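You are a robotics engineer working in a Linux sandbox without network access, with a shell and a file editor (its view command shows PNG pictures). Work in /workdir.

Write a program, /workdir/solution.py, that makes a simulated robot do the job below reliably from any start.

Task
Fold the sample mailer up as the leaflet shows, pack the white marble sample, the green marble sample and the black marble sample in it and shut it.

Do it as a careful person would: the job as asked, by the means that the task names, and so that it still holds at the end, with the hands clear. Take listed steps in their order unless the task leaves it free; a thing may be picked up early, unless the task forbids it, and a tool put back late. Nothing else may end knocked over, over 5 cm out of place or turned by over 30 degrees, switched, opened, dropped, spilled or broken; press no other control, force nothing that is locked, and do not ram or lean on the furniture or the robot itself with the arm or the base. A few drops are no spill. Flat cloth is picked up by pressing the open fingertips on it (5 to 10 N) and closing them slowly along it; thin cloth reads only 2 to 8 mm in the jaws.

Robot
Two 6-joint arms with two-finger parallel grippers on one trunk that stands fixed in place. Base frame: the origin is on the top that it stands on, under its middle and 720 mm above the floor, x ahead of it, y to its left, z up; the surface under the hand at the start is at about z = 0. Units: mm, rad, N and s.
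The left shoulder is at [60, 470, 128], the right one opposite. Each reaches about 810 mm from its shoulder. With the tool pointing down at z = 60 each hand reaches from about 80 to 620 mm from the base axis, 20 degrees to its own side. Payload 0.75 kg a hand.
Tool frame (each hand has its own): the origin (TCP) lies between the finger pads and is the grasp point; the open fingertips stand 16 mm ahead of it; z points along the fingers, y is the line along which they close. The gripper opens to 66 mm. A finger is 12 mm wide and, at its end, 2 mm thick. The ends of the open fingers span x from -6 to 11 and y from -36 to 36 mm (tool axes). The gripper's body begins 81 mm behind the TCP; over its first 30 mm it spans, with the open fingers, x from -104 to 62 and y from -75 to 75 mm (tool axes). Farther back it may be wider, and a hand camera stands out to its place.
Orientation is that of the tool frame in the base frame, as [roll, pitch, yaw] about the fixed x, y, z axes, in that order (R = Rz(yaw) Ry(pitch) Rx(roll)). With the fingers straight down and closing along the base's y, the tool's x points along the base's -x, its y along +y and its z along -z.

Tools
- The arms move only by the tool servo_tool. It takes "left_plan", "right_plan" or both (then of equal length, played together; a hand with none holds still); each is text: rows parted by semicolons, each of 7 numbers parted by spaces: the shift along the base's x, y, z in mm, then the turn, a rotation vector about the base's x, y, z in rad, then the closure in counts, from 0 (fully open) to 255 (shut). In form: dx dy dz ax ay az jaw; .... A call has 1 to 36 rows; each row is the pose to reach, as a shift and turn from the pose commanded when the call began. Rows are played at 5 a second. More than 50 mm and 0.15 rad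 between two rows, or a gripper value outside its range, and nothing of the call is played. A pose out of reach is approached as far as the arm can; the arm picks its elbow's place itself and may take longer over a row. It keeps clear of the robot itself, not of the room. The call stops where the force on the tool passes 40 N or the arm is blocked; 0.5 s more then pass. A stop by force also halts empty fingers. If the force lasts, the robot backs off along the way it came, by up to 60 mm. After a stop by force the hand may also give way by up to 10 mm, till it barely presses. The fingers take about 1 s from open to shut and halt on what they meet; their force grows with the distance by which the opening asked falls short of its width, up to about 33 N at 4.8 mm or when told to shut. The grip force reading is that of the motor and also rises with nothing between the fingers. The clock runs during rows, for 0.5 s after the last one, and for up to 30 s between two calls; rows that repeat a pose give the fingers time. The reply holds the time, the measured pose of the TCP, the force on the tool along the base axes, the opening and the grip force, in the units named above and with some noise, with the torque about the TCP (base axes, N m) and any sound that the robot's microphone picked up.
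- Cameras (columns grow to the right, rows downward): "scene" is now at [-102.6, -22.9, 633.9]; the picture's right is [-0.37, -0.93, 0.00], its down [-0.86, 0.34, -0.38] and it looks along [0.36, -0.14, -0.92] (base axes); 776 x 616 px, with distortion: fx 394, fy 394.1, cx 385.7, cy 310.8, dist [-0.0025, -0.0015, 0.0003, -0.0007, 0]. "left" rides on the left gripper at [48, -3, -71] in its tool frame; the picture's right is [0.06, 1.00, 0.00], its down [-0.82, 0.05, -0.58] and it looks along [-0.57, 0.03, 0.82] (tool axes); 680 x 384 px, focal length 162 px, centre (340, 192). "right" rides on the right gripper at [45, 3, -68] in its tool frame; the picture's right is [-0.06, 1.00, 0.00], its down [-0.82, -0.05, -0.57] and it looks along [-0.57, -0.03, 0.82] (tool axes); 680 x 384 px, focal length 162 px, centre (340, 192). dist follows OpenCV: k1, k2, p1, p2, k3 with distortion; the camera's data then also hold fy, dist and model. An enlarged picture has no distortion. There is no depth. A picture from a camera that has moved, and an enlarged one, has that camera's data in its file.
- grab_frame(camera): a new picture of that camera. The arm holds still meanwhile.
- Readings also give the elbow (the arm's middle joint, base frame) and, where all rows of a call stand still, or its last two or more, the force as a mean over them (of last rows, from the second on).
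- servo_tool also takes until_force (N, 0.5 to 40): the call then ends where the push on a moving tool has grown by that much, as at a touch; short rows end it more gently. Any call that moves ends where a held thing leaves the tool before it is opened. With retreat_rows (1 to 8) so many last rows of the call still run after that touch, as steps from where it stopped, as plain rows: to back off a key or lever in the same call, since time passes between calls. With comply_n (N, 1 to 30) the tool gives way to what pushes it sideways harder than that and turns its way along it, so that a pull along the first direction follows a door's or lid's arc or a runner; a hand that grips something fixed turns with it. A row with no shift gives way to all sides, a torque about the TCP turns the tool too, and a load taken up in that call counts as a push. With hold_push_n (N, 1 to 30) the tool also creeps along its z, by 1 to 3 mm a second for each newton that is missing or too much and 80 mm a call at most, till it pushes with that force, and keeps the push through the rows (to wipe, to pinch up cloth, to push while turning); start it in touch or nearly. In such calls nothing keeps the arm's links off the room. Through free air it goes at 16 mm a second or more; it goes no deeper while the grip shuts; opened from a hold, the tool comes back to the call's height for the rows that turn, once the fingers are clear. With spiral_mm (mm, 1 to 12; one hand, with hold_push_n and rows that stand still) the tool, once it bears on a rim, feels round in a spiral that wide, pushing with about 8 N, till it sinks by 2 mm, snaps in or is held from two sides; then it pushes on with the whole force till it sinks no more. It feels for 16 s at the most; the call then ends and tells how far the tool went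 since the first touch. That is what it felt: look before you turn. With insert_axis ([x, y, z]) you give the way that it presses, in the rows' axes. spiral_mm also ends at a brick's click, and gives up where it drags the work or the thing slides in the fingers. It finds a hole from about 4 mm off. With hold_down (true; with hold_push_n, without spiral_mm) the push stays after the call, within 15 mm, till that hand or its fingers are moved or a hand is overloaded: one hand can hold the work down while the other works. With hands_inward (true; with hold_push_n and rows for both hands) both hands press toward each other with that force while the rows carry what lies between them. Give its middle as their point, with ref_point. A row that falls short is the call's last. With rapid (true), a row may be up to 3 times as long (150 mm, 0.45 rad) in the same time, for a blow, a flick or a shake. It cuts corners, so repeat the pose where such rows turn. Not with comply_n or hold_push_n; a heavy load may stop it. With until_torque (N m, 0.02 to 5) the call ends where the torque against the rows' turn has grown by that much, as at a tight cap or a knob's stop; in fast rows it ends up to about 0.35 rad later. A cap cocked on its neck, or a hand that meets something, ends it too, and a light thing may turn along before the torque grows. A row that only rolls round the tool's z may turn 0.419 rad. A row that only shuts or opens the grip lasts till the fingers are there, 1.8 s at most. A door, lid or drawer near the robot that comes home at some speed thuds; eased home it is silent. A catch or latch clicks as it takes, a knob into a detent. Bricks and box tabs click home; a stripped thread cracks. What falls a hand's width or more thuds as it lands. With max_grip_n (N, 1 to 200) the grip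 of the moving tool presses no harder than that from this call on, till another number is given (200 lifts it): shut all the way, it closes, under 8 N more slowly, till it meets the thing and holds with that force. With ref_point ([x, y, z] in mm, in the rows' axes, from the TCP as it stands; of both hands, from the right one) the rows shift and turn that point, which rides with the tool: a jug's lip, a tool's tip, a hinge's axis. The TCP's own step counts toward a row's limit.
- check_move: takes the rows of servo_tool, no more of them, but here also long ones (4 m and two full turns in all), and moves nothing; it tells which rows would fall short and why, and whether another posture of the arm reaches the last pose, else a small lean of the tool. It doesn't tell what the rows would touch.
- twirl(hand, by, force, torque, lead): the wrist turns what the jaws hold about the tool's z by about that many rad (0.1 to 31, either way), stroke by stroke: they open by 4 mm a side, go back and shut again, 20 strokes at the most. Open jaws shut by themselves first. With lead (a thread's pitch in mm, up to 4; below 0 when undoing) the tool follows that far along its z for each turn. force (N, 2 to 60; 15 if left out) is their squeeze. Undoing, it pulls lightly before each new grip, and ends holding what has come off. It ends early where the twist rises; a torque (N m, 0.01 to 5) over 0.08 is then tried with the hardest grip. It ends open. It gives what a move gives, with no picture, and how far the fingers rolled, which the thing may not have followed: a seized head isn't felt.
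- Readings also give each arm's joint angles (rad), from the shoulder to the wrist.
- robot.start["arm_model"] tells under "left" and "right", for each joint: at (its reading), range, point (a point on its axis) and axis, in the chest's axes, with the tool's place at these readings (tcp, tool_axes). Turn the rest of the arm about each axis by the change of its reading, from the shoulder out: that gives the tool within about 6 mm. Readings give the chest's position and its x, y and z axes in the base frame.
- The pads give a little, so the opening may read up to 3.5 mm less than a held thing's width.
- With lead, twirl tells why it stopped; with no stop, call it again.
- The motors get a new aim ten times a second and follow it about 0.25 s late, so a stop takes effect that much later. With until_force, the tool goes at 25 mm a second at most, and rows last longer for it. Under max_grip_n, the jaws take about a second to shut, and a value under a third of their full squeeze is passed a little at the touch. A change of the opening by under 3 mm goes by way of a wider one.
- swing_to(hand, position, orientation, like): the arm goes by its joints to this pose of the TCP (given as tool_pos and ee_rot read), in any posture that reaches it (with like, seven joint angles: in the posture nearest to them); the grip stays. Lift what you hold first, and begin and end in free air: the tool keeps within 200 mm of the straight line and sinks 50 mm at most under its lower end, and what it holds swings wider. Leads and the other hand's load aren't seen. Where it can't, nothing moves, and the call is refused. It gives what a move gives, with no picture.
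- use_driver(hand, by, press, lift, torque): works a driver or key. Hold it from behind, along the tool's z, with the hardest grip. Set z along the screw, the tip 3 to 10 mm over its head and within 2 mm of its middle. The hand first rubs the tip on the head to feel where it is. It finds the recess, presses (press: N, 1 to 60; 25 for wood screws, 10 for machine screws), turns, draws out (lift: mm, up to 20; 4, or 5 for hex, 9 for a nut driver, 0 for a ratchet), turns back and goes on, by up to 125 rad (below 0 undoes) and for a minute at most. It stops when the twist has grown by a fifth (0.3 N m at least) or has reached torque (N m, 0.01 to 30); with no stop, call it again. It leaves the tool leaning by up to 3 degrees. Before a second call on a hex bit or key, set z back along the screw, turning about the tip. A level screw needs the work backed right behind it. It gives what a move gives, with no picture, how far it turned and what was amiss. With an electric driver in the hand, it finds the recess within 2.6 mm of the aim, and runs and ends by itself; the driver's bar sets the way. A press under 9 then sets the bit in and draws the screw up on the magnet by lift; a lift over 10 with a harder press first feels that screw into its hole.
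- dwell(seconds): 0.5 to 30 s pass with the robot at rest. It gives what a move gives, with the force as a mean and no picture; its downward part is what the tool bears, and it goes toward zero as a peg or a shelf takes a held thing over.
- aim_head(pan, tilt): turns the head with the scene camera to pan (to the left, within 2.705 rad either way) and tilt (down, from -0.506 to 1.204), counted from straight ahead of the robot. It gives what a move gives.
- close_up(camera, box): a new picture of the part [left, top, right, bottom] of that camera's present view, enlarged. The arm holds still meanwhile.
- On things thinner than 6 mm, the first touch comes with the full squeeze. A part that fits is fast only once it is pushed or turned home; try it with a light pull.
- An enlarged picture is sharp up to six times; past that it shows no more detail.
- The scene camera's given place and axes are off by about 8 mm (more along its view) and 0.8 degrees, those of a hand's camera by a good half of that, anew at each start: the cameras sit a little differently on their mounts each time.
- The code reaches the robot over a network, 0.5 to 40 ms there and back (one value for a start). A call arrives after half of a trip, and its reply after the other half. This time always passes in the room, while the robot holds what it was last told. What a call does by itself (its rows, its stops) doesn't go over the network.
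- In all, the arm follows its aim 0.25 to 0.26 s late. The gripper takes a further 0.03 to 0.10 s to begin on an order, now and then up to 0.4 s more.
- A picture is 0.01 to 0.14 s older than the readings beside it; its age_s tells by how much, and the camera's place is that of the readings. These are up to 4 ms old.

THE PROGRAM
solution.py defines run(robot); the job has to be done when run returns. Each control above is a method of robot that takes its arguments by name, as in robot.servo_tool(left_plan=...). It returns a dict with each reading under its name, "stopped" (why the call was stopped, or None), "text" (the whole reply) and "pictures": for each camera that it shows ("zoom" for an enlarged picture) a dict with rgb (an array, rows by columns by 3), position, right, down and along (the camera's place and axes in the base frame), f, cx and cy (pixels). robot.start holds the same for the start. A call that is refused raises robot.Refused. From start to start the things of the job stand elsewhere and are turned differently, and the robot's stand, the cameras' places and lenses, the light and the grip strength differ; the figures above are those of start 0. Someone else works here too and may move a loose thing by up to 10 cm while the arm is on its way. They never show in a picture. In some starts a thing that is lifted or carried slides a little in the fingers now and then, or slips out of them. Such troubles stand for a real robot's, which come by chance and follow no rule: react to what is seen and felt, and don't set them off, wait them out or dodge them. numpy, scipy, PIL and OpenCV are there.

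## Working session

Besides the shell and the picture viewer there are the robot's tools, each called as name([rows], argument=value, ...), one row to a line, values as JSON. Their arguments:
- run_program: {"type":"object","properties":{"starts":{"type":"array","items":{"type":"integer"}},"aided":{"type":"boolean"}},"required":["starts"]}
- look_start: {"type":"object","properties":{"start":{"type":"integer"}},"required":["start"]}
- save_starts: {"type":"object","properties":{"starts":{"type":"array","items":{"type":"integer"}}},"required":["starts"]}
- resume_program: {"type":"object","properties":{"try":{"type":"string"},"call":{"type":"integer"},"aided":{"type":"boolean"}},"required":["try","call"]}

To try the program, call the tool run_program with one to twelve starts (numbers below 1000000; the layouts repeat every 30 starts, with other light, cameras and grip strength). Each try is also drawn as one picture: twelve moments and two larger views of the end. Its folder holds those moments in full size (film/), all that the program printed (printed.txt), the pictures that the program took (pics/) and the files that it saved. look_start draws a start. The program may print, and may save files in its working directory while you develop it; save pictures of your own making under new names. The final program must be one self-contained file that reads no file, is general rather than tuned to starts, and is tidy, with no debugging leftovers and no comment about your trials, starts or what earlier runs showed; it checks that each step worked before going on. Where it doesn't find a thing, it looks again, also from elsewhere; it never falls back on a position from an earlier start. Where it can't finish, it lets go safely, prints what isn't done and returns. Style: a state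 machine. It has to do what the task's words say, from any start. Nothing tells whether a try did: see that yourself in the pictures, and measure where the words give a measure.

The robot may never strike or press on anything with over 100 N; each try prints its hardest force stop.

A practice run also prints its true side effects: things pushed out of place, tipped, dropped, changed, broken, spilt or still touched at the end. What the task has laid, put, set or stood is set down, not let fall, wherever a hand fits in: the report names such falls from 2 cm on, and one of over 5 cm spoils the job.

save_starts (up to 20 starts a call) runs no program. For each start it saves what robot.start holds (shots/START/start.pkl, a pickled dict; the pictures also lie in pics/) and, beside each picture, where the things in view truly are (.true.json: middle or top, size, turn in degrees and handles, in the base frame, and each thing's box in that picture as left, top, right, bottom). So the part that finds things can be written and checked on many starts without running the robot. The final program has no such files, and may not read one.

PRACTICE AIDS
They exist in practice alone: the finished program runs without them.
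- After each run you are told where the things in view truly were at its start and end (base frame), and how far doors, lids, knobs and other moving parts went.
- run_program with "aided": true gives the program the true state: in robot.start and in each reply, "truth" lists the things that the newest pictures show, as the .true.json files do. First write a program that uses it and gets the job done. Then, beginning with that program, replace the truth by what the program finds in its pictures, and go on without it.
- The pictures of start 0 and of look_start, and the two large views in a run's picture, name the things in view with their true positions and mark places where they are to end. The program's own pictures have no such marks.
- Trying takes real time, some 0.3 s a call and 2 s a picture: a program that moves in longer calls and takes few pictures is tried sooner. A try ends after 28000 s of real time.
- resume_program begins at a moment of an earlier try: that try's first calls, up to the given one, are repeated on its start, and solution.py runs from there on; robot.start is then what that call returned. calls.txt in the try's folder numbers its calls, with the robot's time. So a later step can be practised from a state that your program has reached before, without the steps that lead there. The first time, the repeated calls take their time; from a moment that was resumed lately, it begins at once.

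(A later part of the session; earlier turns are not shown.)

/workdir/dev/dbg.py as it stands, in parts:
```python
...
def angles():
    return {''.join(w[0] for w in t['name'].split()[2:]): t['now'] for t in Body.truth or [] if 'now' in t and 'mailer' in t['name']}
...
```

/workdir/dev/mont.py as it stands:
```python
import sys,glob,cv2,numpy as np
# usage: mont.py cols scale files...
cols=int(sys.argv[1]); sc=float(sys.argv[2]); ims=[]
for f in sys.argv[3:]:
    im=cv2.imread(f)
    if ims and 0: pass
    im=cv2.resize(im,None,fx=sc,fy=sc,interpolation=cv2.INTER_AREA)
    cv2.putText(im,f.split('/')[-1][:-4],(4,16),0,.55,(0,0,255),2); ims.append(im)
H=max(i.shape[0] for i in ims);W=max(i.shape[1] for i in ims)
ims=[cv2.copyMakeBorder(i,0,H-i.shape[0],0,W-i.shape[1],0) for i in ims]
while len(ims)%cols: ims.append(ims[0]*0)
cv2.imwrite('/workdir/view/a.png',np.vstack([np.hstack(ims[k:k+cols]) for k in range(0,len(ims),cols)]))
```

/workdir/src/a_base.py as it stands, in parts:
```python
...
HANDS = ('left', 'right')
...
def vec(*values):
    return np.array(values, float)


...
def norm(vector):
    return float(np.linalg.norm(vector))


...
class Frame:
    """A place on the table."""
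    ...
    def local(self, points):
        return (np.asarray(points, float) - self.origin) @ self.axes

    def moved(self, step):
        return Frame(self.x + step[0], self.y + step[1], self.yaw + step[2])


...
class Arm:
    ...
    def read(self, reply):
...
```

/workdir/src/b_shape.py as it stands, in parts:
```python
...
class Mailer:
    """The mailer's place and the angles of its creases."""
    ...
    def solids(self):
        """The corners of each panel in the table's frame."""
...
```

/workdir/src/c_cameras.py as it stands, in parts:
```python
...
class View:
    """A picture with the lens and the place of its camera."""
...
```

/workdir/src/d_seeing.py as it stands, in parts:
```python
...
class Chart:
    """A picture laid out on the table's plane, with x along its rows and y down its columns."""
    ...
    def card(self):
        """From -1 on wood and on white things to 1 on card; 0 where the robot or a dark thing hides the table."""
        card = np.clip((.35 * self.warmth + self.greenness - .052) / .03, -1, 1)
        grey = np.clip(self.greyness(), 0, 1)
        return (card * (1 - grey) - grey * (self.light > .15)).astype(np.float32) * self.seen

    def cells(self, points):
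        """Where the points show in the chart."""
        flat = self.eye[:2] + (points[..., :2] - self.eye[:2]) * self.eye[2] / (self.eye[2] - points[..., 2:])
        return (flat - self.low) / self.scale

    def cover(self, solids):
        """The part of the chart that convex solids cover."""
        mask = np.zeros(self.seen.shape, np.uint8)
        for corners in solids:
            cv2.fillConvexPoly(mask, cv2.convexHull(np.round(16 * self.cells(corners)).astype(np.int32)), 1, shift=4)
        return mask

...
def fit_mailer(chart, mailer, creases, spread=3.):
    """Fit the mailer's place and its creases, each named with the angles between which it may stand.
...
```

```bash
cd /workdir; grep -h "box " runs/0{33,36,37,38,39,43,47,48,49}_*/log.txt -B1 | grep -v '^--' | cut -c1-190 | sed 's/  */ /g' | head -60; sed -n 1,200p dev/b_vision.py | grep -n "^def \|^class "; grep -n "^def \|^class " dev/c_model.py
```

```text
#289 front [(217.0, 17.0, 2.0, 38.0, 0)] 
#289 box 205.8 23.7 38.9 n=200 (fit-truth [-0. 1.3] 0.5)
#336 back [(214.0, 12.0, 2.0, 40.0, 0)] l=1 lbe=-5 tf=2
#336 box 201.9 17.7 40.1 n=113 (fit-truth [-0.9 0.3] -0.3)
#350 carried [(243.0, -8.0, 2.0, 5.0, 0)] lbe=-5 lfe=-16 rbe=-5 rfe=-16
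#350 box 231.0 -1.7 5.5 n=81 (fit-truth [-0.8 0.9] 0.1)
#360 carried [(243.0, -8.0, 2.0, 2.0, 0)] lbe=-5 lfe=-16 rbe=-5 rfe=-16
#360 box 231.1 -2.0 2.9 n=80 (fit-truth [-0.7 0.6] 0.5)
#387 ears [(251.0, -10.0, 2.0, -1.0, 0)] lbe=-6 lfe=79 rbe=-5 rfe=-16
#387 box 239.9 -3.5 -0.1 n=119 (fit-truth [0.1 1.1] 0.5)
#408 ears [(257.0, -9.0, 2.0, 1.0, 0)] lbe=-6 lfe=79 liw=1 lwt=-1 rbe=72 rfe=-21
#408 box 245.3 -2.2 1.5 n=125 (fit-truth [-0.5 1.4] 0.1)
#430 ears [(257.0, -8.0, 2.0, 1.0, 0)] lbe=77 lfe=79 liw=1 lwt=-1 rbe=72 rfe=-21
#430 box 246.1 -1.3 1.4 n=139 (fit-truth [0.3 1.3] 0.0)
#452 ears [(257.0, -8.0, 2.0, 1.0, 0)] lfe=79 lwt=-1 rbe=72 rfe=81
#452 box 246.2 -1.2 1.4 n=144 (fit-truth [0.4 1.4] 0.0)
#497 side [(255.0, -11.0, 2.0, -1.0, 0)] rwt=28
#497 box 243.9 -4.5 -0.6 n=92 (fit-truth [0.1 1.1] 0.0)
#542 side [(257.0, -12.0, 2.0, -1.0, 0)] liw=63 lwt=30 rwt=28
#542 box 245.8 -6.6 -0.6 n=33 (fit-truth [0.3 0.3] -0.4)
#475 rel [(258.0, -7.0, 2.0, 0.0, 0)] bw=72 fw=87 rbe=72 rfe=83 riw=1 row=44 rwt=1
#475 box 247.1 -0.3 0.8 n=88 (fit-truth [0.3 1.3] 0.4)
#483 pulled [(250.0, -3.0, 2.0, 0.0, 0)] bw=82 l=4 lbe=77 rbe=76 rfe=81 riw=1 row=38 rwt=1 tf=3
#483 box 238.5 3.7 0.9 n=91 (fit-truth [-0.3 1.3] 0.5)
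#523 side [(248.0, -4.0, 2.0, 0.0, 0)] low=1
#523 box 236.4 2.2 0.5 n=51 (fit-truth [-0.4 0.8] 0.1)
#571 side [(249.0, -4.0, 2.0, 0.0, 0)] lfe=90 low=90 lwt=81
#571 box 237.8 1.4 0.4 n=8 (fit-truth [0. 1.1] 0.8)
#631 packed [(249.0, 2.0, 2.0, 0.0, 0)] lfe=90 low=90 lwt=81
#631 box 237.8 7.4 0.4 n=11 (fit-truth [0. 1.1] 0.8)
#661 wing [(242.0, -2.0, 2.0, -3.0, 0)] lfe=90 low=90 lwt=81 rlw=18
#661 box 230.8 3.4 -2.6 n=8 (fit-truth [-7.9 -0.4] -4.1)
#708 wings [(237.0, -1.0, 2.0, -1.0, 0)] lfe=90 llw=11 low=90 lwt=84 rlw=14
#708 box 225.8 4.4 -0.6 n=5 (fit-truth [ 0.9 -1.5] -5.9)
#645 packed [(249.0, -4.0, 2.0, 0.0, 0)] lbe=90 low=90 lwt=81
#645 box 237.8 1.4 0.4 n=8 (fit-truth [-0.1 -3.3] 7.2)
#694 squashed [(244.0, -3.0, 2.0, 1.0, 0)] lbe=90 lfe=90 liw=98 llw=95 low=90 lwt=81 rbe=90 riw=100 rlw=93 row=90 rwt=80
#694 box 232.8 2.4 1.4 n=0 (fit-truth [0. 0.] 0.0)
16:def mirror_u(points):
20:def mirror_v(points):
24:def both_v(points):
35:def rim(polygon, spacing, shortest=9., outward=1):
50:def flat_edges():
64:class View:
98:def sample(image, pixels):
106:def cardness(rgb):
112:def edge_normals(view, points, normals, tangents):
122:def peaks(response, offsets, reach):
130:def place_camera(view, blank, reaches=(22, 12, 6, 3, 2, 2)):
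158:def level_camera(view, blank, reaches):
166:def hand_view(arm, picture):
174:def sighting(arm, given, fitted):
184:def calibrate(arm, sightings):
5:def panel_table():
29:def layout_map():
40:def panel_at(points):
45:def edge_table():
62:class Mailer:
109:def track_flat(view, mailer, reaches=(14, 7, 3, 2)):
```

```bash
cd /workdir; cat > dev/t_fit.py <<'E'
import pickle,json,glob,time,sys
for f in ('a_base','b_shape','c_cameras','d_seeing'): exec(open(f'/workdir/src/{f}.py').read())
np.set_printoptions(precision=1,suppress=True)
def _rich(o):
    if isinstance(o, tuple) and len(o) == 3 and isinstance(o[0], str) and o[0] == '@':
        x = object.__new__(globals()[o[1]]); x.__dict__.update(_rich(o[2])); return x
    if isinstance(o, dict): return {k: _rich(v) for k, v in o.items()}
    if isinstance(o, list): return [_rich(v) for v in o]
    return o
ABBR={'fw':'front','bw':'back','l':'lid','tf':'tuck'}
for h in HANDS: ABBR.update({h[0]+k:h+' '+v for k,v in dict(fe='front ear',be='back ear',lw='wing',ow='outer',wt='top',iw='inner').items()})
INV={v:k for k,v in ABBR.items()}
def two(**k): return {h+n:v for n,v in k.items() for h in 'lr'}
TRAY=dict(fw=89,bw=90,**two(fe=90,be=90,ow=90,wt=85,iw=95))
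R={'fw':(0,110),'bw':(0,110),'l':(-20,100),'tf':(0,110)}; R.update(two(fe=(-20,110),be=(-20,110),lw=(0,120),ow=(0,100)))
CASES=[('033',289,dict(fw=85),'fw'),('036',336,dict(fw=85,bw=80),'fw bw l tf'),('036',360,dict(fw=85,bw=80),'fw bw lfe rfe lbe rbe l tf'),
 ('037',387,dict(fw=85,bw=75,lfe=80),'fw bw lfe rfe lbe rbe l'),('037',452,dict(fw=85,bw=75,**two(fe=80,be=80)),'fw bw lfe rfe lbe rbe l tf'),
 ('043',475,dict(fw=85,bw=75,row=44,**two(fe=80,be=80)),'fw bw row l tf'),('043',523,{**TRAY,'low':0,'lwt':0,'liw':0},'low l tf'),('043',571,TRAY,'l tf'),('047',645,TRAY,'l tf'),
 ('048',694,{**TRAY,'tf':47,'llw':90,'rlw':90},'l tf llw rlw'),('049',735,{**TRAY,'l':90,'tf':90,'llw':90,'rlw':90},'l'),('047',0,{**TRAY,'l':90,'tf':90,'llw':90,'rlw':90},'l tf'),('048',0,{**TRAY,'l':90,'tf':90,'llw':90,'rlw':90},'l tf')]
rng=np.random.default_rng(1); ims=[]
wood=Chart(View(pickle.load(open('/workdir/shots/29/start.pkl','rb'))['pictures']['scene']),(-200,-620),(600,420),4).wood
for run,n,ang,free in CASES:
    f=glob.glob(f'/workdir/runs/{run}_*/z{n:03d}.pkl') or sorted(glob.glob(f'/workdir/runs/{run}_*/z*.pkl'))[-1:]
    v,box,T,_=pickle.load(open(f[0],'rb')); v=_rich(v); box=_rich(box)
    M=[t for t in T if t['name']=='sample mailer']; F=Frame(M[0]['centre'][0]-11.3,M[0]['centre'][1]+6.4,M[0]['yaw']+90.5) if M else box
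    ta={''.join(w[0] for w in t['name'].split()[2:]): t['now'] for t in T if 'now' in t and 'mailer' in t['name']}
    m=Mailer(F.moved(rng.normal(0,[5,5,2]))); m.angles.update({ABBR[k]:x for k,x in ang.items()})
    t0=time.time(); c=Chart(v,F.origin[:2]-(200,290),F.origin[:2]+(330,290),1.,wood); m,bad=fit_mailer(c,m,{ABBR[k]:R[k] for k in free.split()},5)
    print(run,n,bool(M),F.local(m.frame.origin)[:2],'%.1f'%(m.frame.yaw-F.yaw),round(bad),' '.join('%s=%.0f/%s'%(k,m.angles[ABBR[k]],'%.0f'%ta[k] if k in ta else '?') for k in free.split()),'%.1fs'%(time.time()-t0))
    e=((c.card()+1)*127).astype(np.uint8); im=np.hstack([c.rgb[...,::-1].astype(np.uint8)*c.seen[...,None],cv2.cvtColor(e,cv2.COLOR_GRAY2BGR)])
    cs=cv2.findContours(c.cover(m.solids()),cv2.RETR_LIST,cv2.CHAIN_APPROX_NONE)[0]; cv2.drawContours(im,cs,-1,(0,0,255),1,offset=(e.shape[1],0))
    cv2.imwrite(f'/tmp/f{len(ims):02d}.png',im); ims.append(im)
E
python3 dev/t_fit.py; python3 dev/mont.py 2 .7 /tmp/f0[1-8].png
```

```text
033 289 True [0.1 0.2] 0.4 4 fw=78/? 0.7s
036 336 True [-0.6 -1. ] -0.6 66 fw=81/? bw=79/? l=5/1 tf=-1/2 0.9s
036 360 True [ 0.1 -0.6] 0.3 11 fw=104/? bw=75/? lfe=-20/-16 rfe=-19/-16 lbe=-4/-5 rbe=-4/-5 l=1/? tf=-2/? 1.1s
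037 387 True [ 0.6 -0.4] -0.1 25 fw=111/82 bw=72/72 lfe=78/79 rfe=-7/81 lbe=84/77 rbe=72/72 l=-2/-0 1.1s
037 452 True [0.8 0.1] -0.1 3 fw=109/? bw=71/? lfe=82/79 rfe=77/81 lbe=77/? rbe=73/72 l=0/? tf=-1/? 1.1s
043 475 True [0.7 0. ] 0.3 13 fw=112/87 bw=70/72 row=44/44 l=2/-0 tf=-3/? 0.9s
043 523 True [ 1.1 -0.8] 0.2 43 low=-0/1 l=-8/? tf=6/? 0.9s
043 571 True [ 1.4 -0.6] -0.1 17 l=-7/? tf=5/? 0.8s
047 645 True [ 1.3 -0.8] 0.0 115 l=-8/? tf=5/? 0.9s
048 694 True [ 1.8 -1.1] -0.4 73 l=-8/? tf=51/? llw=96/95 rlw=92/93 0.9s
049 735 True [ 1.  -0.8] 0.2 0 l=91/? 0.8s
047 0 True [ 1.3 -0. ] -0.4 970 l=-9/? tf=92/? 0.9s
048 0 True [ 2.5 -0.7] -0.4 663 l=50/? tf=-1/? 0.8s
```

View /workdir/view/a.png

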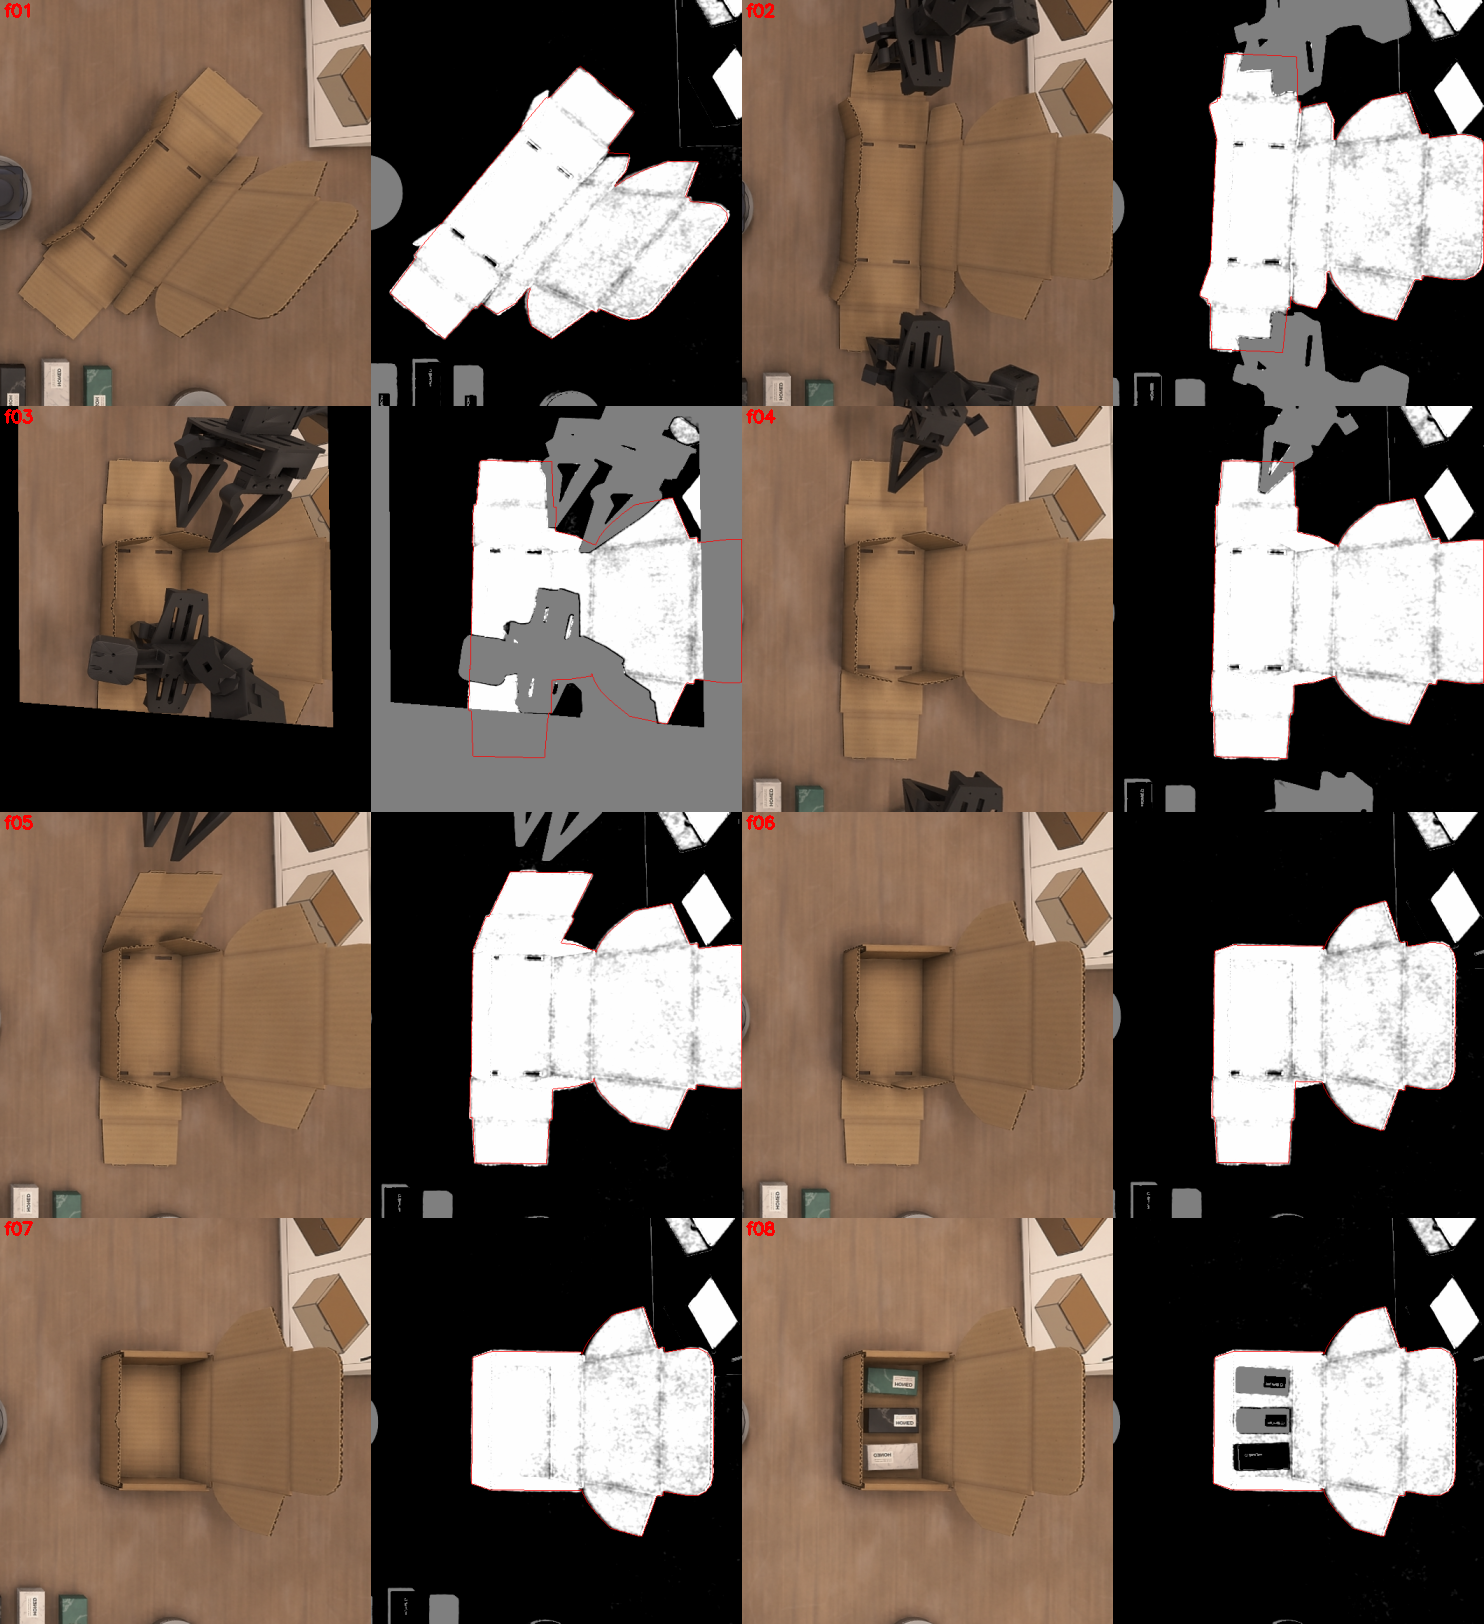

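```bash
cd /workdir; for r in 036 037 038 043; do echo == $r; sed -n '/^def run(robot)/,$p' runs/${r}_*/solution.py | cut -c1-330; done; grep -E "held|free|^#[0-9]+ (1[0-9][0-9]|edge|pried|under|raised|hold)" runs/033_*/log.txt | sed 's/  */ /g' | cut -c1-170 | head -40; echo; sed 's/  */ /g' runs/036_*/log.txt | cut -c1-170 | head -30
```

```text
== 036
def run(robot):
    j=restore(robot,'033','front'); b=j.body; expect(j,fw=86)
    back_wall(j)
    carry(j,Frame(225,0,0)); mark(j,'B')
    for h in HANDS:
        o=OTHER[h]; hold(j,o,(0,-SIDE[h]*165),sideways(o,12),force=10)
        ear(j,h,-1,150); ear(j,h,1,140); unhold(j,o); relook(j,'ears',200,(20,0,40))
    mark(j,'ears')
    for h in HANDS:
        flap(j,h); roll(j,h); home(j,*HANDS); relook(j,'side',200); mark(j,h+'side')
== 037
def run(robot):
    j=restore(robot,'036','ears'); b=j.body; expect(j,fw=76,bw=76,lfe=79,rbe=72)
    hold_base(j,'right'); ear(j,'left',1,140); leave_base(j,'right'); relook(j,'ears',200,(20,0,40))
    hold_base(j,'left'); ear(j,'right',-1,142); leave_base(j,'left'); relook(j,'ears',200,(20,0,40))
    mark(j,'ears')
    for h in ('right','left'):
        hold_base(j,OTHER[h]); flap(j,h); roll(j,h); home(j,*HANDS); relook(j,'side',200); mark(j,h+'side')
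== 038
def run(robot):
    j=restore(robot,'037','ears'); b=j.body; expect(j,fw=82,bw=72,lfe=79,rbe=72,rfe=81,lbe=77)
    for h in ('right','left'):
        grip_front(j,OTHER[h]); flap(j,h); roll(j,h); ungrip(j,OTHER[h]); home(j,*HANDS); relook(j,'side',200); mark(j,h+'side')
== 043
def run(robot):
    j=restore(robot,'038','rightup'); b=j.body; expect(j,fw=90,bw=73,lfe=80,rfe=85,lbe=80,rbe=85,row=44)
    ungrip_front(j,'left'); home(j,'left'); d=relook(j,'rel',200); grip_tuck2(j,'left',d.get('bw',73)); relook(j,'pulled',200); ok=roll2(j,'right'); ungrip_tuck(j,'left'); home(j,*HANDS); relook(j,'side',200); mark(j,'rside'); assert ok or Body.truth is None
    grip_front(j,'right',87); flap(j,'left'); ok=roll2(j,'left'); ungrip_front(j,'right'); home(j,*HANDS); relook(j,'side',200); mark(j,'tray'); assert ok or Body.truth is None
    pack(j); home(j,'left'); relook(j,'packed',200); mark(j,'packed')
    hold_side(j,'left'); wing(j,'right',17); ungrip(j,'left'); home(j,*HANDS); relook(j,'wing',200); mark(j,'wing')
    hold_side(j,'right'); tuck(j,'left'); wing(j,'left',13); ungrip(j,'right'); home(j,*HANDS); relook(j,'wings',200); mark(j,'wings')
    shut(j)
#224 hold l aim [ 15.1 -50.4 4.8] err [ 0. -0. -0.1] F [ 0.3 0.7 17.2] gap 0.3
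#229 edge r 58.2 t 0.4 F [-14.7 -4.2 5.4] hold [ 6.9 0.7 18.7] [ 15.1 -50.6 4.6]
#230 pried r 58.0 t 28.4 F [-12.5 -0.3 -0.1] hold [ 6.4 1. 18.1] [ 15.1 -50.6 4.6]
#233 under r 55.4 t 0.3 F [-6.2 -0.9 4.7] hold [ 2.3 1.8 20.3] [ 15.9 -49.6 4.8]
#234 raised r 42.3 t 67.9 F [-5.8 -2.2 -2.2] hold [ 1.3 3.8 21.6] [ 15.9 -49.6 4.8]
#239 120 r 39.8 t 116.7 F [-6.7 -1.4 1.4] hold [ 0.9 4.4 21.5] [ 15.9 -49.8 4.9]
#240 held 0 [(212.0, 12.0, 2.0, 38.0, 0)] fw=119
#242 free [(212.0, 12.0, 2.0, 38.0, 0)] fw=60
#244 free 5s [(212.0, 12.0, 2.0, 38.0, 0)] fw=60
#245 145 r 41.6 t 139.4 F [-16. -6.6 12.5] hold [ 1.7 3.3 21.1] [ 15.8 -50. 4.9]
#246 held 0 [(212.0, 11.0, 2.0, 38.0, 0)] fw=142 lfe=-12 rfe=-12
#248 free [(212.0, 11.0, 2.0, 38.0, 0)] fw=73 rfe=-5
#250 free 5s [(212.0, 11.0, 2.0, 38.0, 0)] fw=73 rfe=-5
#251 145 r 42.3 t 140.0 F [-11. -4.3 9.8] hold [ 1.3 2.1 20.6] [ 15.8 -50. 4.9]
#253 held 5 [(212.0, 11.0, 2.0, 38.0, 0)] fw=144 lfe=-21 rfe=-21
#255 free [(212.0, 11.0, 2.0, 38.0, 0)] fw=84 rfe=-8
#257 free 5s [(212.0, 11.0, 2.0, 38.0, 0)] fw=84 rfe=-8
#258 155 r 42.5 t 145.3 F [-19. -8.8 18.3] hold [ 1.8 2.6 20.6] [ 16.3 -50.2 4.8]
#259 held 0 [(212.0, 11.0, 2.0, 38.0, 0)] fw=148 lfe=-27 rfe=-27
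#261 free [(212.0, 11.0, 2.0, 38.0, 0)] fw=86 lfe=-16 rfe=-16
#263 free 5s [(212.0, 11.0, 2.0, 38.0, 0)] fw=86 lfe=-16 rfe=-16
#264 158 r 44.9 t 147.3 F [-0.3 0.2 2.9] hold [-0.5 0.2 0.8] [ 15.4 -51. 6.7]
#265 held 0 [(213.0, 13.0, 2.0, 38.0, 0)] fw=148 lfe=-34 rbe=1 rfe=-34 row=1
#267 free [(216.0, 16.0, 2.0, 38.0, 0)] fw=86 lfe=-16 rbe=1 rfe=-16
#269 free 5s [(216.0, 16.0, 2.0, 38.0, 0)] fw=86 lfe=-16 rbe=1 rfe=-16
#270 158 r 50.6 t 147.4 F [-5.5 -1.4 9.6] hold [0.4 0.5 0.4] [ 16.6 -50.9 5.9]
#272 held 5 [(216.0, 17.0, 2.0, 38.0, 0)] fw=146 lfe=-28 rbe=1 rfe=-28
#274 free [(217.0, 17.0, 2.0, 38.0, 0)] fw=86 lfe=-16 rbe=1 rfe=-16
#276 free 5s [(217.0, 17.0, 2.0, 38.0, 0)] fw=86 lfe=-16 rbe=1 rfe=-16
#277 158 r 50.8 t 147.6 F [-6.2 -1.7 10.4] hold [ 0.1 -0.1 0.5] [ 16.8 -50.9 5.9]
#279 held 15 [(217.0, 17.0, 2.0, 38.0, 0)] fw=146 lfe=-28 rbe=1 rfe=-28
#281 free [(217.0, 17.0, 2.0, 38.0, 0)] fw=86 lfe=-16 rbe=1 rfe=-16
#283 free 5s [(217.0, 17.0, 2.0, 38.0, 0)] fw=86 lfe=-16 rbe=1 rfe=-16

#296 hold r aim [159.9 -10.6 3.4] err [ 0.1 -0. -0.1] F [-4.8 -2.3 20.1] gap 0.0
#303 edge r 49.1 t 0.7 F [12. -0.8 0. ] hold [-1.2 2.2 14.5] [157.6 -11.4 3.2]
#304 pried r 49.6 t 30.6 F [12.9 -5. 0.1] hold [-11.3 -1.9 21.1] [159.8 -10.6 3.1]
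#306 under r 48.0 t 0.8 F [ 3.6 -2.8 0.4] hold [-5.2 -1.2 22.8] [158.9 -10.9 3.1]
#307 raised r 34.4 t 24.4 F [ 6.5 -5.8 -3.6] hold [ 3.9 2.6 12.7] [158.5 -11.2 3.3]
#308 [(216.0, 14.0, 2.0, 39.0, 0)] rbe=1 tf=26
#309 grip r 31.9 t 33.7 F [-2.5 6.6 6.7] hold [-8.6 -2.6 21.4] [158.5 -11.1 3. ]
#317 hold r aim [ -12.8 -136.9 2.5] err [ 0.1 -0. 0.1] F [ 5. 0.7 12.9] gap 0.0
#324 free [(215.0, 13.0, 2.0, 39.0, 0)] bw=56 fw=86 l=1 rbe=1 rfe=-16 rwt=1 tf=2
#328 held [(213.0, 12.0, 2.0, 39.0, 0)] bw=145 fw=86 l=1 lbe=-18 rbe=-18 rfe=-16 rwt=1
#330 free [(213.0, 12.0, 2.0, 40.0, 0)] bw=82 fw=86 l=1 lbe=-5 rbe=-5 rfe=-16 rwt=1
#336 back [(214.0, 12.0, 2.0, 40.0, 0)] l=1 lbe=-5 tf=2
#336 box 201.9 17.7 40.1 n=113 (fit-truth [-0.9 0.3] -0.3)
#336 MARK back
#350 carried [(243.0, -8.0, 2.0, 5.0, 0)] lbe=-5 lfe=-16 rbe=-5 rfe=-16
#350 box 231.0 -1.7 5.5 n=81 (fit-truth [-0.8 0.9] 0.1)
#360 carried [(243.0, -8.0, 2.0, 2.0, 0)] lbe=-5 lfe=-16 rbe=-5 rfe=-16
#360 box 231.1 -2.0 2.9 n=80 (fit-truth [-0.7 0.6] 0.5)
#360 MARK B
#367 hold r aim [ -2. -166. 2.2] err [ 0.1 -0.3 0.2] F [1.9 5. 7.7] gap 0.0
#373 ear l aim [-30.6 53.8 18. ] err [-0.5 -1.2 -0.3] F [1.2 2.1 0.7] gap 0.0
#375 ear held [(254.0, -11.0, 2.0, -1.0, 0)] bw=76 fw=73 lbe=-5 lfe=166 rbe=-5 rfe=-16
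#382 ear l aim [31. 64.7 18. ] err [ 0.4 -1.8 0.3] F [-1.6 2. 0.2] gap 0.0
#384 ear held [(254.0, -11.0, 2.0, -1.0, 0)] bw=76 lbe=-6 lfe=98 rbe=-5 rfe=-16
#387 ears [(251.0, -10.0, 2.0, -1.0, 0)] lbe=-6 lfe=79 rbe=-5 rfe=-16
#387 box 239.9 -3.5 -0.1 n=119 (fit-truth [0.1 1.1] 0.5)
#392 hold l aim [ -0.4 163.8 4.4] err [ 0. 0. -0.] F [-1.3 0.1 15.8] gap 0.0
#396 ear r aim [-30.6 -53.8 18. ] err [-3. 1. -0.6] F [-0.3 -1.7 1.1] gap 0.0
#398 ear held [(255.0, -8.0, 2.0, 1.0, 0)] bw=76 fw=76 lbe=-6 lfe=79 liw=1 lwt=-1 rbe=-5 rfe=-21
#403 ear r aim [ 31. -64.7 18. ] err [-0.3 1. 0.1] F [-2.5 -2. 1.6] gap 0.0
```

```bash
cd /workdir; sed 's/\[(\([0-9.-]*\), \([0-9.-]*\), 2.0, \([0-9.-]*\), 0)\]/@\1,\2,\3/; s/  */ /g; s/\.0,/,/g' runs/037_*/log.txt | cut -c1-150 | head -32; echo;  sed 's/\[(\([0-9.-]*\), \([0-9.-]*\), 2.0, \([0-9.-]*\), 0)\]/@\1,\2,\3/; s/  */ /g; s/\.0,/,/g' runs/043_*/log.txt | cut -c1-170 | head -62
```

```text
#419 hold r aim [-13.4 -26.2 2.8] err [0.2 0. 0. ] F [ 2.8 7.1 12.5] gap 0.0
#425 ear l aim [31. 64.7 18. ] err [-1.3 -2.2 -0.1] F [-2.8 2.2 1. ] gap 0.3
#427 ear held @257,-8,1.0 bw=73 fw=76 lbe=133 lfe=79 liw=1 lwt=-1 rbe=72 rfe=-21
#430 ears @257,-8,1.0 lbe=77 lfe=79 liw=1 lwt=-1 rbe=72 rfe=-21
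#430 box 246.1 -1.3 1.4 n=139 (fit-truth [0.3 1.3] 0.0)
#440 hold l aim [-13.6 24.2 4.1] err [-0. -0.1 -0.1] F [-0.2 2.1 22.4] gap 0.3
#447 ear r aim [-26.7 -57.6 18. ] err [-1.2 1. -0.3] F [-1.2 -2.7 0.5] gap 0.0
#449 ear held @257,-8,1.0 bw=72 fw=82 lbe=77 lfe=79 lwt=-1 rbe=72 rfe=139
#452 ears @257,-8,1.0 lfe=79 lwt=-1 rbe=72 rfe=81
#452 box 246.2 -1.2 1.4 n=144 (fit-truth [0.4 1.4] 0.0)
#452 MARK ears
#461 hold l aim [-13. 24.4 4.3] err [-0.1 -0.2 -0.1] F [-2.1 1.3 19.2] gap 0.3
#468 edge r 133.3 t 0.2 F [-3.1 -7.6 9.1] hold [-0.4 2.4 20.9] [-13. 24.2 4.2]
#469 edge r 130.9 t 0.1 F [-3.3 -8.8 10.6] hold [-0.4 1.5 23.4] [-13. 24.2 4.2]
#470 edge r 128.3 t 0.1 F [-2.2 -4.5 6.7] hold [-0.8 1.8 23.1] [-13. 24.2 4.2]
#471 edge r 124.9 t 0.3 F [ -2.9 -10.8 11.5] hold [-0.9 2. 19.6] [-13. 24.1 4.2]
#472 edge r 123.2 t 0.4 F [-0.7 -5.5 7.6] hold [-1. 3.5 22.9] [-13. 24.1 4.2]
#473 edge r 122.7 t 0.4 F [ -2.2 -11.5 8. ] hold [-2.6 8.2 23.1] [-13. 24.2 4.1]
#474 pried r 115.5 t 32.2 F [-0.2 0.5 -1.7] hold [-0.1 6.9 22.5] [-13. 24.1 4.2]
#475 @258,-9,1.0 bw=72 fw=82 lbe=77 lfe=79 lwt=-1 rbe=72 rfe=81 riw=-2 rwt=1
#477 @258,-9,1.0 bw=72 fw=82 lbe=77 lfe=79 lwt=-1 rbe=72 rfe=81 riw=-2 rwt=1
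#478 !! stopped in row 5 (right hand): the force on the tool passed its limit at 40 N (the readings are from after the stop); the commanded pose is no
#478 under r 125.9 t 0.3 F [1.3 1.8 2. ] hold [-0.2 1.3 3.6] [-12.9 23.9 4.6]
#479 raised r 109.1 t 85.1 F [-1.7 -1.8 -0.4] hold [-0.1 -0.2 0.9] [-12.9 23.5 4.8]
#480 @258,-9,1.0 bw=72 fw=82 lbe=77 lfe=79 lwt=-1 rbe=72 rfe=81

#475 rel @258,-7,0.0 bw=72 fw=87 rbe=72 rfe=83 riw=1 row=44 rwt=1
#475 box 247.1 -0.3 0.8 n=88 (fit-truth [0.3 1.3] 0.4)
#482 tuck l aim [ 59.9 48. 191.1] err [ 1.9 2.2 -1. ] F [ 2.1 -2.2 8.1] gap 1.9
#483 pulled @250,-3,0.0 bw=82 l=4 lbe=77 rbe=76 rfe=81 riw=1 row=38 rwt=1 tf=3
#483 box 238.5 3.7 0.9 n=91 (fit-truth [-0.3 1.3] 0.5)
#487 upright @249,-2,0.0 bw=83 fw=84 l=4 rbe=89 rfe=89 riw=4 row=87 rwt=4 tf=3
#488 65 r aim [-15. -70.7 69. ] err [-0.2 2.7 0.8] F [1.1 1.2 3.3] gap 55.2
#489 roll @249,-2,0.0 bw=83 fw=84 l=3 rbe=89 rfe=89 riw=13 row=88 rwt=58 tf=3
#490 135 r aim [-15. -73.1 27.9] err [0.4 3.5 2.8] F [-1.8 -2.4 2.2] gap 42.5
#491 roll @249,-2,0.0 bw=84 fw=84 l=3 rbe=89 rfe=89 riw=41 row=88 rwt=89 tf=3
#492 160 r aim [-15. -79.8 20.8] err [0.7 3.2 2.4] F [-0.8 -1.5 2.2] gap 28.0
#493 roll @249,-2,0.0 bw=84 fw=84 l=2 rbe=89 rfe=89 riw=64 row=88 rwt=89 tf=3
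#494 medium r aim [-15. -85. 20.] err [0.4 3.2 2.1] F [0.9 1.5 0.2] gap 16.4
#495 @249,-2,0.0 bw=84 fw=84 l=2 rbe=89 rfe=89 riw=92 row=89 rwt=78 tf=3
#498 down r aim [-15. -85. 16.] err [ 0.5 2.6 -3.3] F [ 1.2 5. 10.6] gap 17.2
#499 @249,-3,1.0 bw=84 fw=84 l=2 rbe=89 rfe=89 riw=95 row=89 rwt=76 tf=3
#501 medium r aim [-15. -85. 20.] err [-0.7 -2.2 -1.8] F [-0.9 0.6 0.4] gap 8.5
#502 [(248, -4, 4, 1, 2)] bw=86 fw=84 l=3 rbe=90 rfe=90 riw=110 row=90 rwt=70 tf=3
#505 down r aim [-15. -85. 16.] err [ 0.1 -1.5 -2.7] F [-1. 0.7 13.7] gap 9.0
#506 @248,-3,1.0 bw=86 fw=84 l=-1 rbe=90 rfe=90 riw=103 row=90 rwt=77 tf=4
#508 medium r aim [-15. -85. 20.] err [-0.4 -0.9 -0.3] F [-1.1 -2.5 0.7] gap 8.5
#509 [(248, -3, 3, 0, 1)] bw=86 fw=84 l=1 rbe=90 rfe=90 riw=103 row=90 rwt=78 tf=3
#512 !! heard: click, click
#512 down r aim [-15. -85. 16.] err [ 0.2 -0.4 1.7] F [-0.5 -1.3 18.7] gap 8.5
#513 @248,-2,0.0 bw=85 fw=84 rbe=90 rfe=90 riw=101 row=90 rwt=80 tf=4
#517 free @248,-2,0.0 bw=85 fw=84 rbe=90 rfe=90 riw=99 row=90 rwt=80 tf=4
#523 side @248,-4,0.0 low=1
#523 box 236.4 2.2 0.5 n=51 (fit-truth [-0.4 0.8] 0.1)
#523 MARK rside
#526 grip r aim [-56.6 -48. 34. ] err [1. 2.3 1.9] F [-0.8 -2.7 0.8] gap 2.0
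#528 tilt r aim [-56.6 -51.8 38. ] err [0.5 1.8 1.7] F [ 1.1 2.9 -0.7] gap 2.0
#529 tilted [(248, -4, 11, 0, 6)] bw=85 fw=89 lfe=79 rbe=90 rfe=90 riw=99 row=90 rwt=80
#530 under r 109.5 t 4.1 F [-1.4 2.8 0.7] hold [0.5 3.1 0. ] [-56.1 -50.2 39.8]
#532 press r aim [-56.6 -48. 35.6] err [ 1.3 0.2 -1.4] F [1.6 2.7 7.6] gap 2.1
#533 down @249,-5,0.0 fw=89 lbe=77 lfe=79 liw=2 low=5 lwt=2 rbe=90 rfe=90 riw=99 row=90 rwt=80
#534 raised r 107.2 t 88.3 F [0. 3. 0.6] hold [1.2 2.5 7.1] [-56.1 -48.1 34.4]
#536 @249,-6,0.0 fw=88 lfe=89 liw=6 low=84 lwt=7 rbe=90 rfe=90 riw=99 row=90 rwt=80
#538 @249,-6,0.0 bw=85 fw=88 lfe=89 liw=1 low=44 lwt=1 rbe=90 rfe=90 riw=99 row=90 rwt=80
#538 MARK leftup
#542 upright @248,-6,0.0 fw=88 lfe=89 liw=4 low=86 lwt=4 rbe=90 rfe=90 riw=99 row=90 rwt=80
#543 65 l aim [-15. 70.7 69. ] err [ 0.5 -1.6 0. ] F [ 1.1 -0. 2.9] gap 54.2
#544 roll @248,-6,0.0 fw=88 lbe=89 lfe=90 liw=12 low=88 lwt=61 rfe=90 riw=99 row=90 rwt=80
#545 135 l aim [-15. 73.1 27.9] err [ 0.4 -3.8 3.3] F [-0.2 0.6 1.5] gap 44.6
#546 roll @248,-6,0.0 fw=88 lbe=90 lfe=90 liw=34 low=88 lwt=96 rbe=90 rfe=90 riw=99 row=90 rwt=80
#547 160 l aim [-15. 79.8 20.8] err [ 0.2 -4. 2.2] F [-0.5 0. 1.7] gap 28.6
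#548 roll @248,-6,0.0 fw=88 lbe=90 lfe=89 liw=59 low=89 lwt=96 rbe=90 rfe=90 riw=99 row=90 rwt=80
#549 medium l aim [-15. 85. 20.] err [-1.1 -5. 3.5] F [ 0.7 -2.9 1.2] gap 17.2
#550 @247,-6,1.0 fw=88 lbe=89 lfe=89 liw=87 low=89 lwt=80 rbe=90 rfe=90 riw=99 row=90 rwt=80
#553 down l aim [-15. 85. 16.] err [-1.2 -5.3 -0.3] F [ 0.5 -8.9 12.8] gap 19.0
#554 @247,-6,1.0 fw=88 lbe=89 lfe=89 liw=89 low=89 lwt=80 rbe=90 rfe=90 riw=99 row=90 rwt=80
#556 medium l aim [-15. 85. 20.] err [-1.7 -1. 0.4] F [-2.3 2.3 -0.3] gap 8.4
#557 @246,-6,1.0 fw=88 lbe=90 lfe=90 liw=110 low=90 lwt=70 rbe=90 rfe=90 riw=99 row=90 rwt=80
#560 !! heard: click, click
#560 down l aim [-15. 85. 16.] err [-1.3 -0.7 1.3] F [-1.6 -1.1 19.6] gap 8.6
#561 @245,-6,1.0 fw=88 lbe=90 lfe=90 liw=100 low=90 lwt=80 rbe=90 rfe=90 riw=99 row=90 rwt=80
#565 free @245,-6,1.0 fw=88 lbe=90 lfe=90 liw=98 low=90 lwt=81 rfe=90 riw=99 row=90 rwt=80
#571 side @249,-4,0.0 lfe=90 low=90 lwt=81
#571 box 237.8 1.4 0.4 n=8 (fit-truth [0. 1.1] 0.8)
#571 MARK tray
#572 [([152, 277, 8.0], 90.0), ([93, 268, 8.0], -91.0), ([33, 275, 8.0], 90.0)]
#576 !! stopped in row 4 (left hand): the force on the tool passed its limit at 46 N (the readings are from after the stop); the commanded pose is now the measured one
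#577 got l aim [ 0.6 -1. 17.5] err [ 0.6 -0.7 0.3] F [ 0.3 0.4 -0.6] gap 0.0
```

```bash
cd /workdir; python3 - <<'E'
import json,numpy as np
for s in range(30):
    T=json.load(open(f'/workdir/shots/{s}/pics/000_scene.true.json')); T=T if isinstance(T,list) else T['things']
    M=[t for t in T if t['name']=='sample mailer']; S=[t for t in T if t['name']=='marble sample']; L=[t for t in T if t['name']=='leaflet']
    o=[(t['name'],t.get('centre'),t.get('size')) for t in T if 'mailer' not in t['name'] and t['name'] not in('marble sample','leaflet')]
    P=np.array([t['centre'][:2] for t in S]); d=min(np.linalg.norm(P[i]-P[j]) for i in range(len(P)) for j in range(i)) if len(P)>1 else 0
    print(s,[(*map(int,t['centre'][:2]),int(t['yaw']+90)) for t in M],[(*map(int,t['centre'][:2]),int(t['yaw'])) for t in S],int(d),[(*map(int,t['centre'][:2]),int(t['yaw']+90)) for t in L],o if s in(0,4,19,25) else '')
E
```

```text
0 [(109, -279, -17)] [(293, 80, 5), (183, 76, 133), (283, -63, -33)] 110 [(596, -225, -7)] []
1 [(74, -260, 5)] [(231, 52, 55), (269, -78, -172), (369, 60, -118)] 135 [(628, 640, 0)] 
2 [(72, -255, -6)] [(472, 5, -123), (234, 56, 136), (126, 25, -139)] 112 [] 
3 [(63, -210, 14)] [(270, 44, 75), (388, -59, -134), (352, 62, 178)] 83 [(607, -271, -4), (629, 640, 0)] 
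4 [(91, -269, -18)] [(362, -88, 136), (171, -30, 154), (406, 58, -23)] 152 [(585, -275, -8)] [('barrel lid', [295.0, 265.0, 13.0], [85.0, 85.0, 25.0])]
5 [(175, -325, -12)] [(102, 48, -111), (265, -75, -72), (292, 95, -152)] 172 [] 
6 [(107, -240, -24)] [(180, 37, 163), (243, 137, -84), (280, -41, 114)] 118 [] 
7 [(137, -279, 3)] [(316, -68, 75), (328, 143, 67), (212, -38, 68)] 108 [] 
8 [(200, -261, 5)] [(264, -31, 39), (401, -92, -7), (259, 165, -79)] 149 [] 
9 [(185, -263, -33)] [(194, 81, 9), (247, -27, 71), (332, 53, 104)] 116 [(628, 640, 0)] 
10 [(133, -282, 5)] [(186, -36, -23), (299, 44, 48), (145, 108, -71)] 138 [(561, -265, 11)] 
11 [(98, -298, 4)] [(264, -32, 88), (328, 62, -142), (353, -52, 77)] 91 [(628, 640, 0), (498, -245, 1)] 
12 [(76, -232, -17)] [(140, 18, -151), (283, 76, 125), (452, 37, 167)] 154 [(520, -271, 4), (629, 640, 0)] 
13 [(89, -215, 9)] [(199, 66, -53), (349, -64, 36), (313, 55, -179)] 114 [(629, 640, 0)] 
14 [(48, -274, -12)] [(243, 7, -78), (275, -87, -58), (370, 44, -60)] 99 [(628, 640, 0)] 
15 [(49, -168, -9)] [(406, 25, 5), (388, -48, -180), (261, 101, -48)] 75 [] 
16 [(192, -247, -32)] [(230, 10, 22), (364, -67, -74), (333, 32, 60)] 103 [] 
17 [(61, -285, 17)] [(266, -11, -158), (419, 94, -171), (157, 151, 11)] 185 [(521, -255, 21), (629, 640, 0)] 
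18 [(143, -209, -16)] [(257, 136, -43), (311, -71, 71), (406, 109, 40)] 151 [] 
19 [(215, -337, 253)] [(10, -150, -53), (289, -99, 78), (187, -22, -10)] 127 [(628, 540, 0)] [('tumbler frame', [365.0, 563.0, 48.0], [285.0, 140.0, 95.0]), ('tumbler barrel', [415.0, 325.0, 50.0], [90.0, 90.0, 100.0]), ('bearing block', [240.0, 485.0, 14.0], [16.0, 24.0, 27.0]), ('bearing block', [240.0, 545.0, 14.0], [16.0, 24.0, 27.0]), ('thumb nut', [395.0, 215.0, 8.0], [30.0, 30.0, 16.0])]
20 [(69, -249, 30)] [(228, 51, 114), (354, -76, -54), (344, 34, 149)] 110 [(628, 640, 0), (561, -257, 7)] 
21 [(117, -240, -10)] [(357, -85, -18), (98, 36, 167), (240, -90, 0)] 117 [(628, 640, 0)] 
22 [(35, -254, -3)] [(123, 72, -92), (320, -77, -84), (233, 36, -48)] 115 [(587, -164, 2)] 
23 [(168, -285, -30)] [(126, 27, -102), (237, 30, -53), (353, 13, 2)] 111 [] 
24 [(64, -270, -18)] [(246, -31, 180), (326, 21, 91), (285, 112, -38)] 95 [(629, 640, 0)] 
25 [(18, -180, -26)] [(190, -102, 125), (326, -115, -7), (124, 56, 19)] 136 [(504, -223, 0)] [('barrel lid', [245.0, 265.0, 13.0], [85.0, 85.0, 25.0]), ('thumb nut', [345.0, 265.0, 8.0], [30.0, 30.0, 16.0])]
26 [(214, -334, -17)] [(316, -27, 152), (200, -2, -118), (387, -120, -122)] 117 [] 
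27 [(138, -288, -12)] [(315, -81, -42), (421, -93, 71), (200, 53, 173)] 106 [(629, 640, 0)] 
28 [(183, -208, 2)] [(243, 157, -119), (297, -30, 33), (409, 49, -36)] 137 [(577, -143, 0)] 
29 [(56, -273, -8)] [(264, -22, -92), (400, -10, -176), (221, 112, -149)] 136 [(628, 640, 0), (510, -277, 5)] 
```

```bash
cd /workdir; cat > dev/t_top.py <<'E'
import pickle,json,glob,time,sys
for f in ('a_base','b_shape','c_cameras','d_seeing'): exec(open(f'/workdir/src/{f}.py').read())
for k,s in enumerate(map(int,sys.argv[1:])):
    st=pickle.load(open(f'/workdir/shots/{s}/start.pkl','rb')); v=View(st['pictures']['scene'])
    c=Chart(v,(-200,-640),(700,560),2.5); im=(c.rgb[...,::-1]*c.seen[...,None]).astype(np.uint8)
    for x in range(-100,700,100):
        for y in range(-600,560,100): cv2.circle(im,tuple(int(q) for q in c.cells(vec(x,y,0))),1 if x and y else 2,(0,0,255),-1)
    cv2.imwrite(f'/tmp/t{k}_{s}.png',np.ascontiguousarray(im.transpose(1,0,2)[::-1,::-1]))
E
rm -f /tmp/t?_*.png; python3 dev/t_top.py 19 25 17 4 22 26; python3 dev/mont.py 3 1 /tmp/t?_*.png
```

```text
(no output)
```

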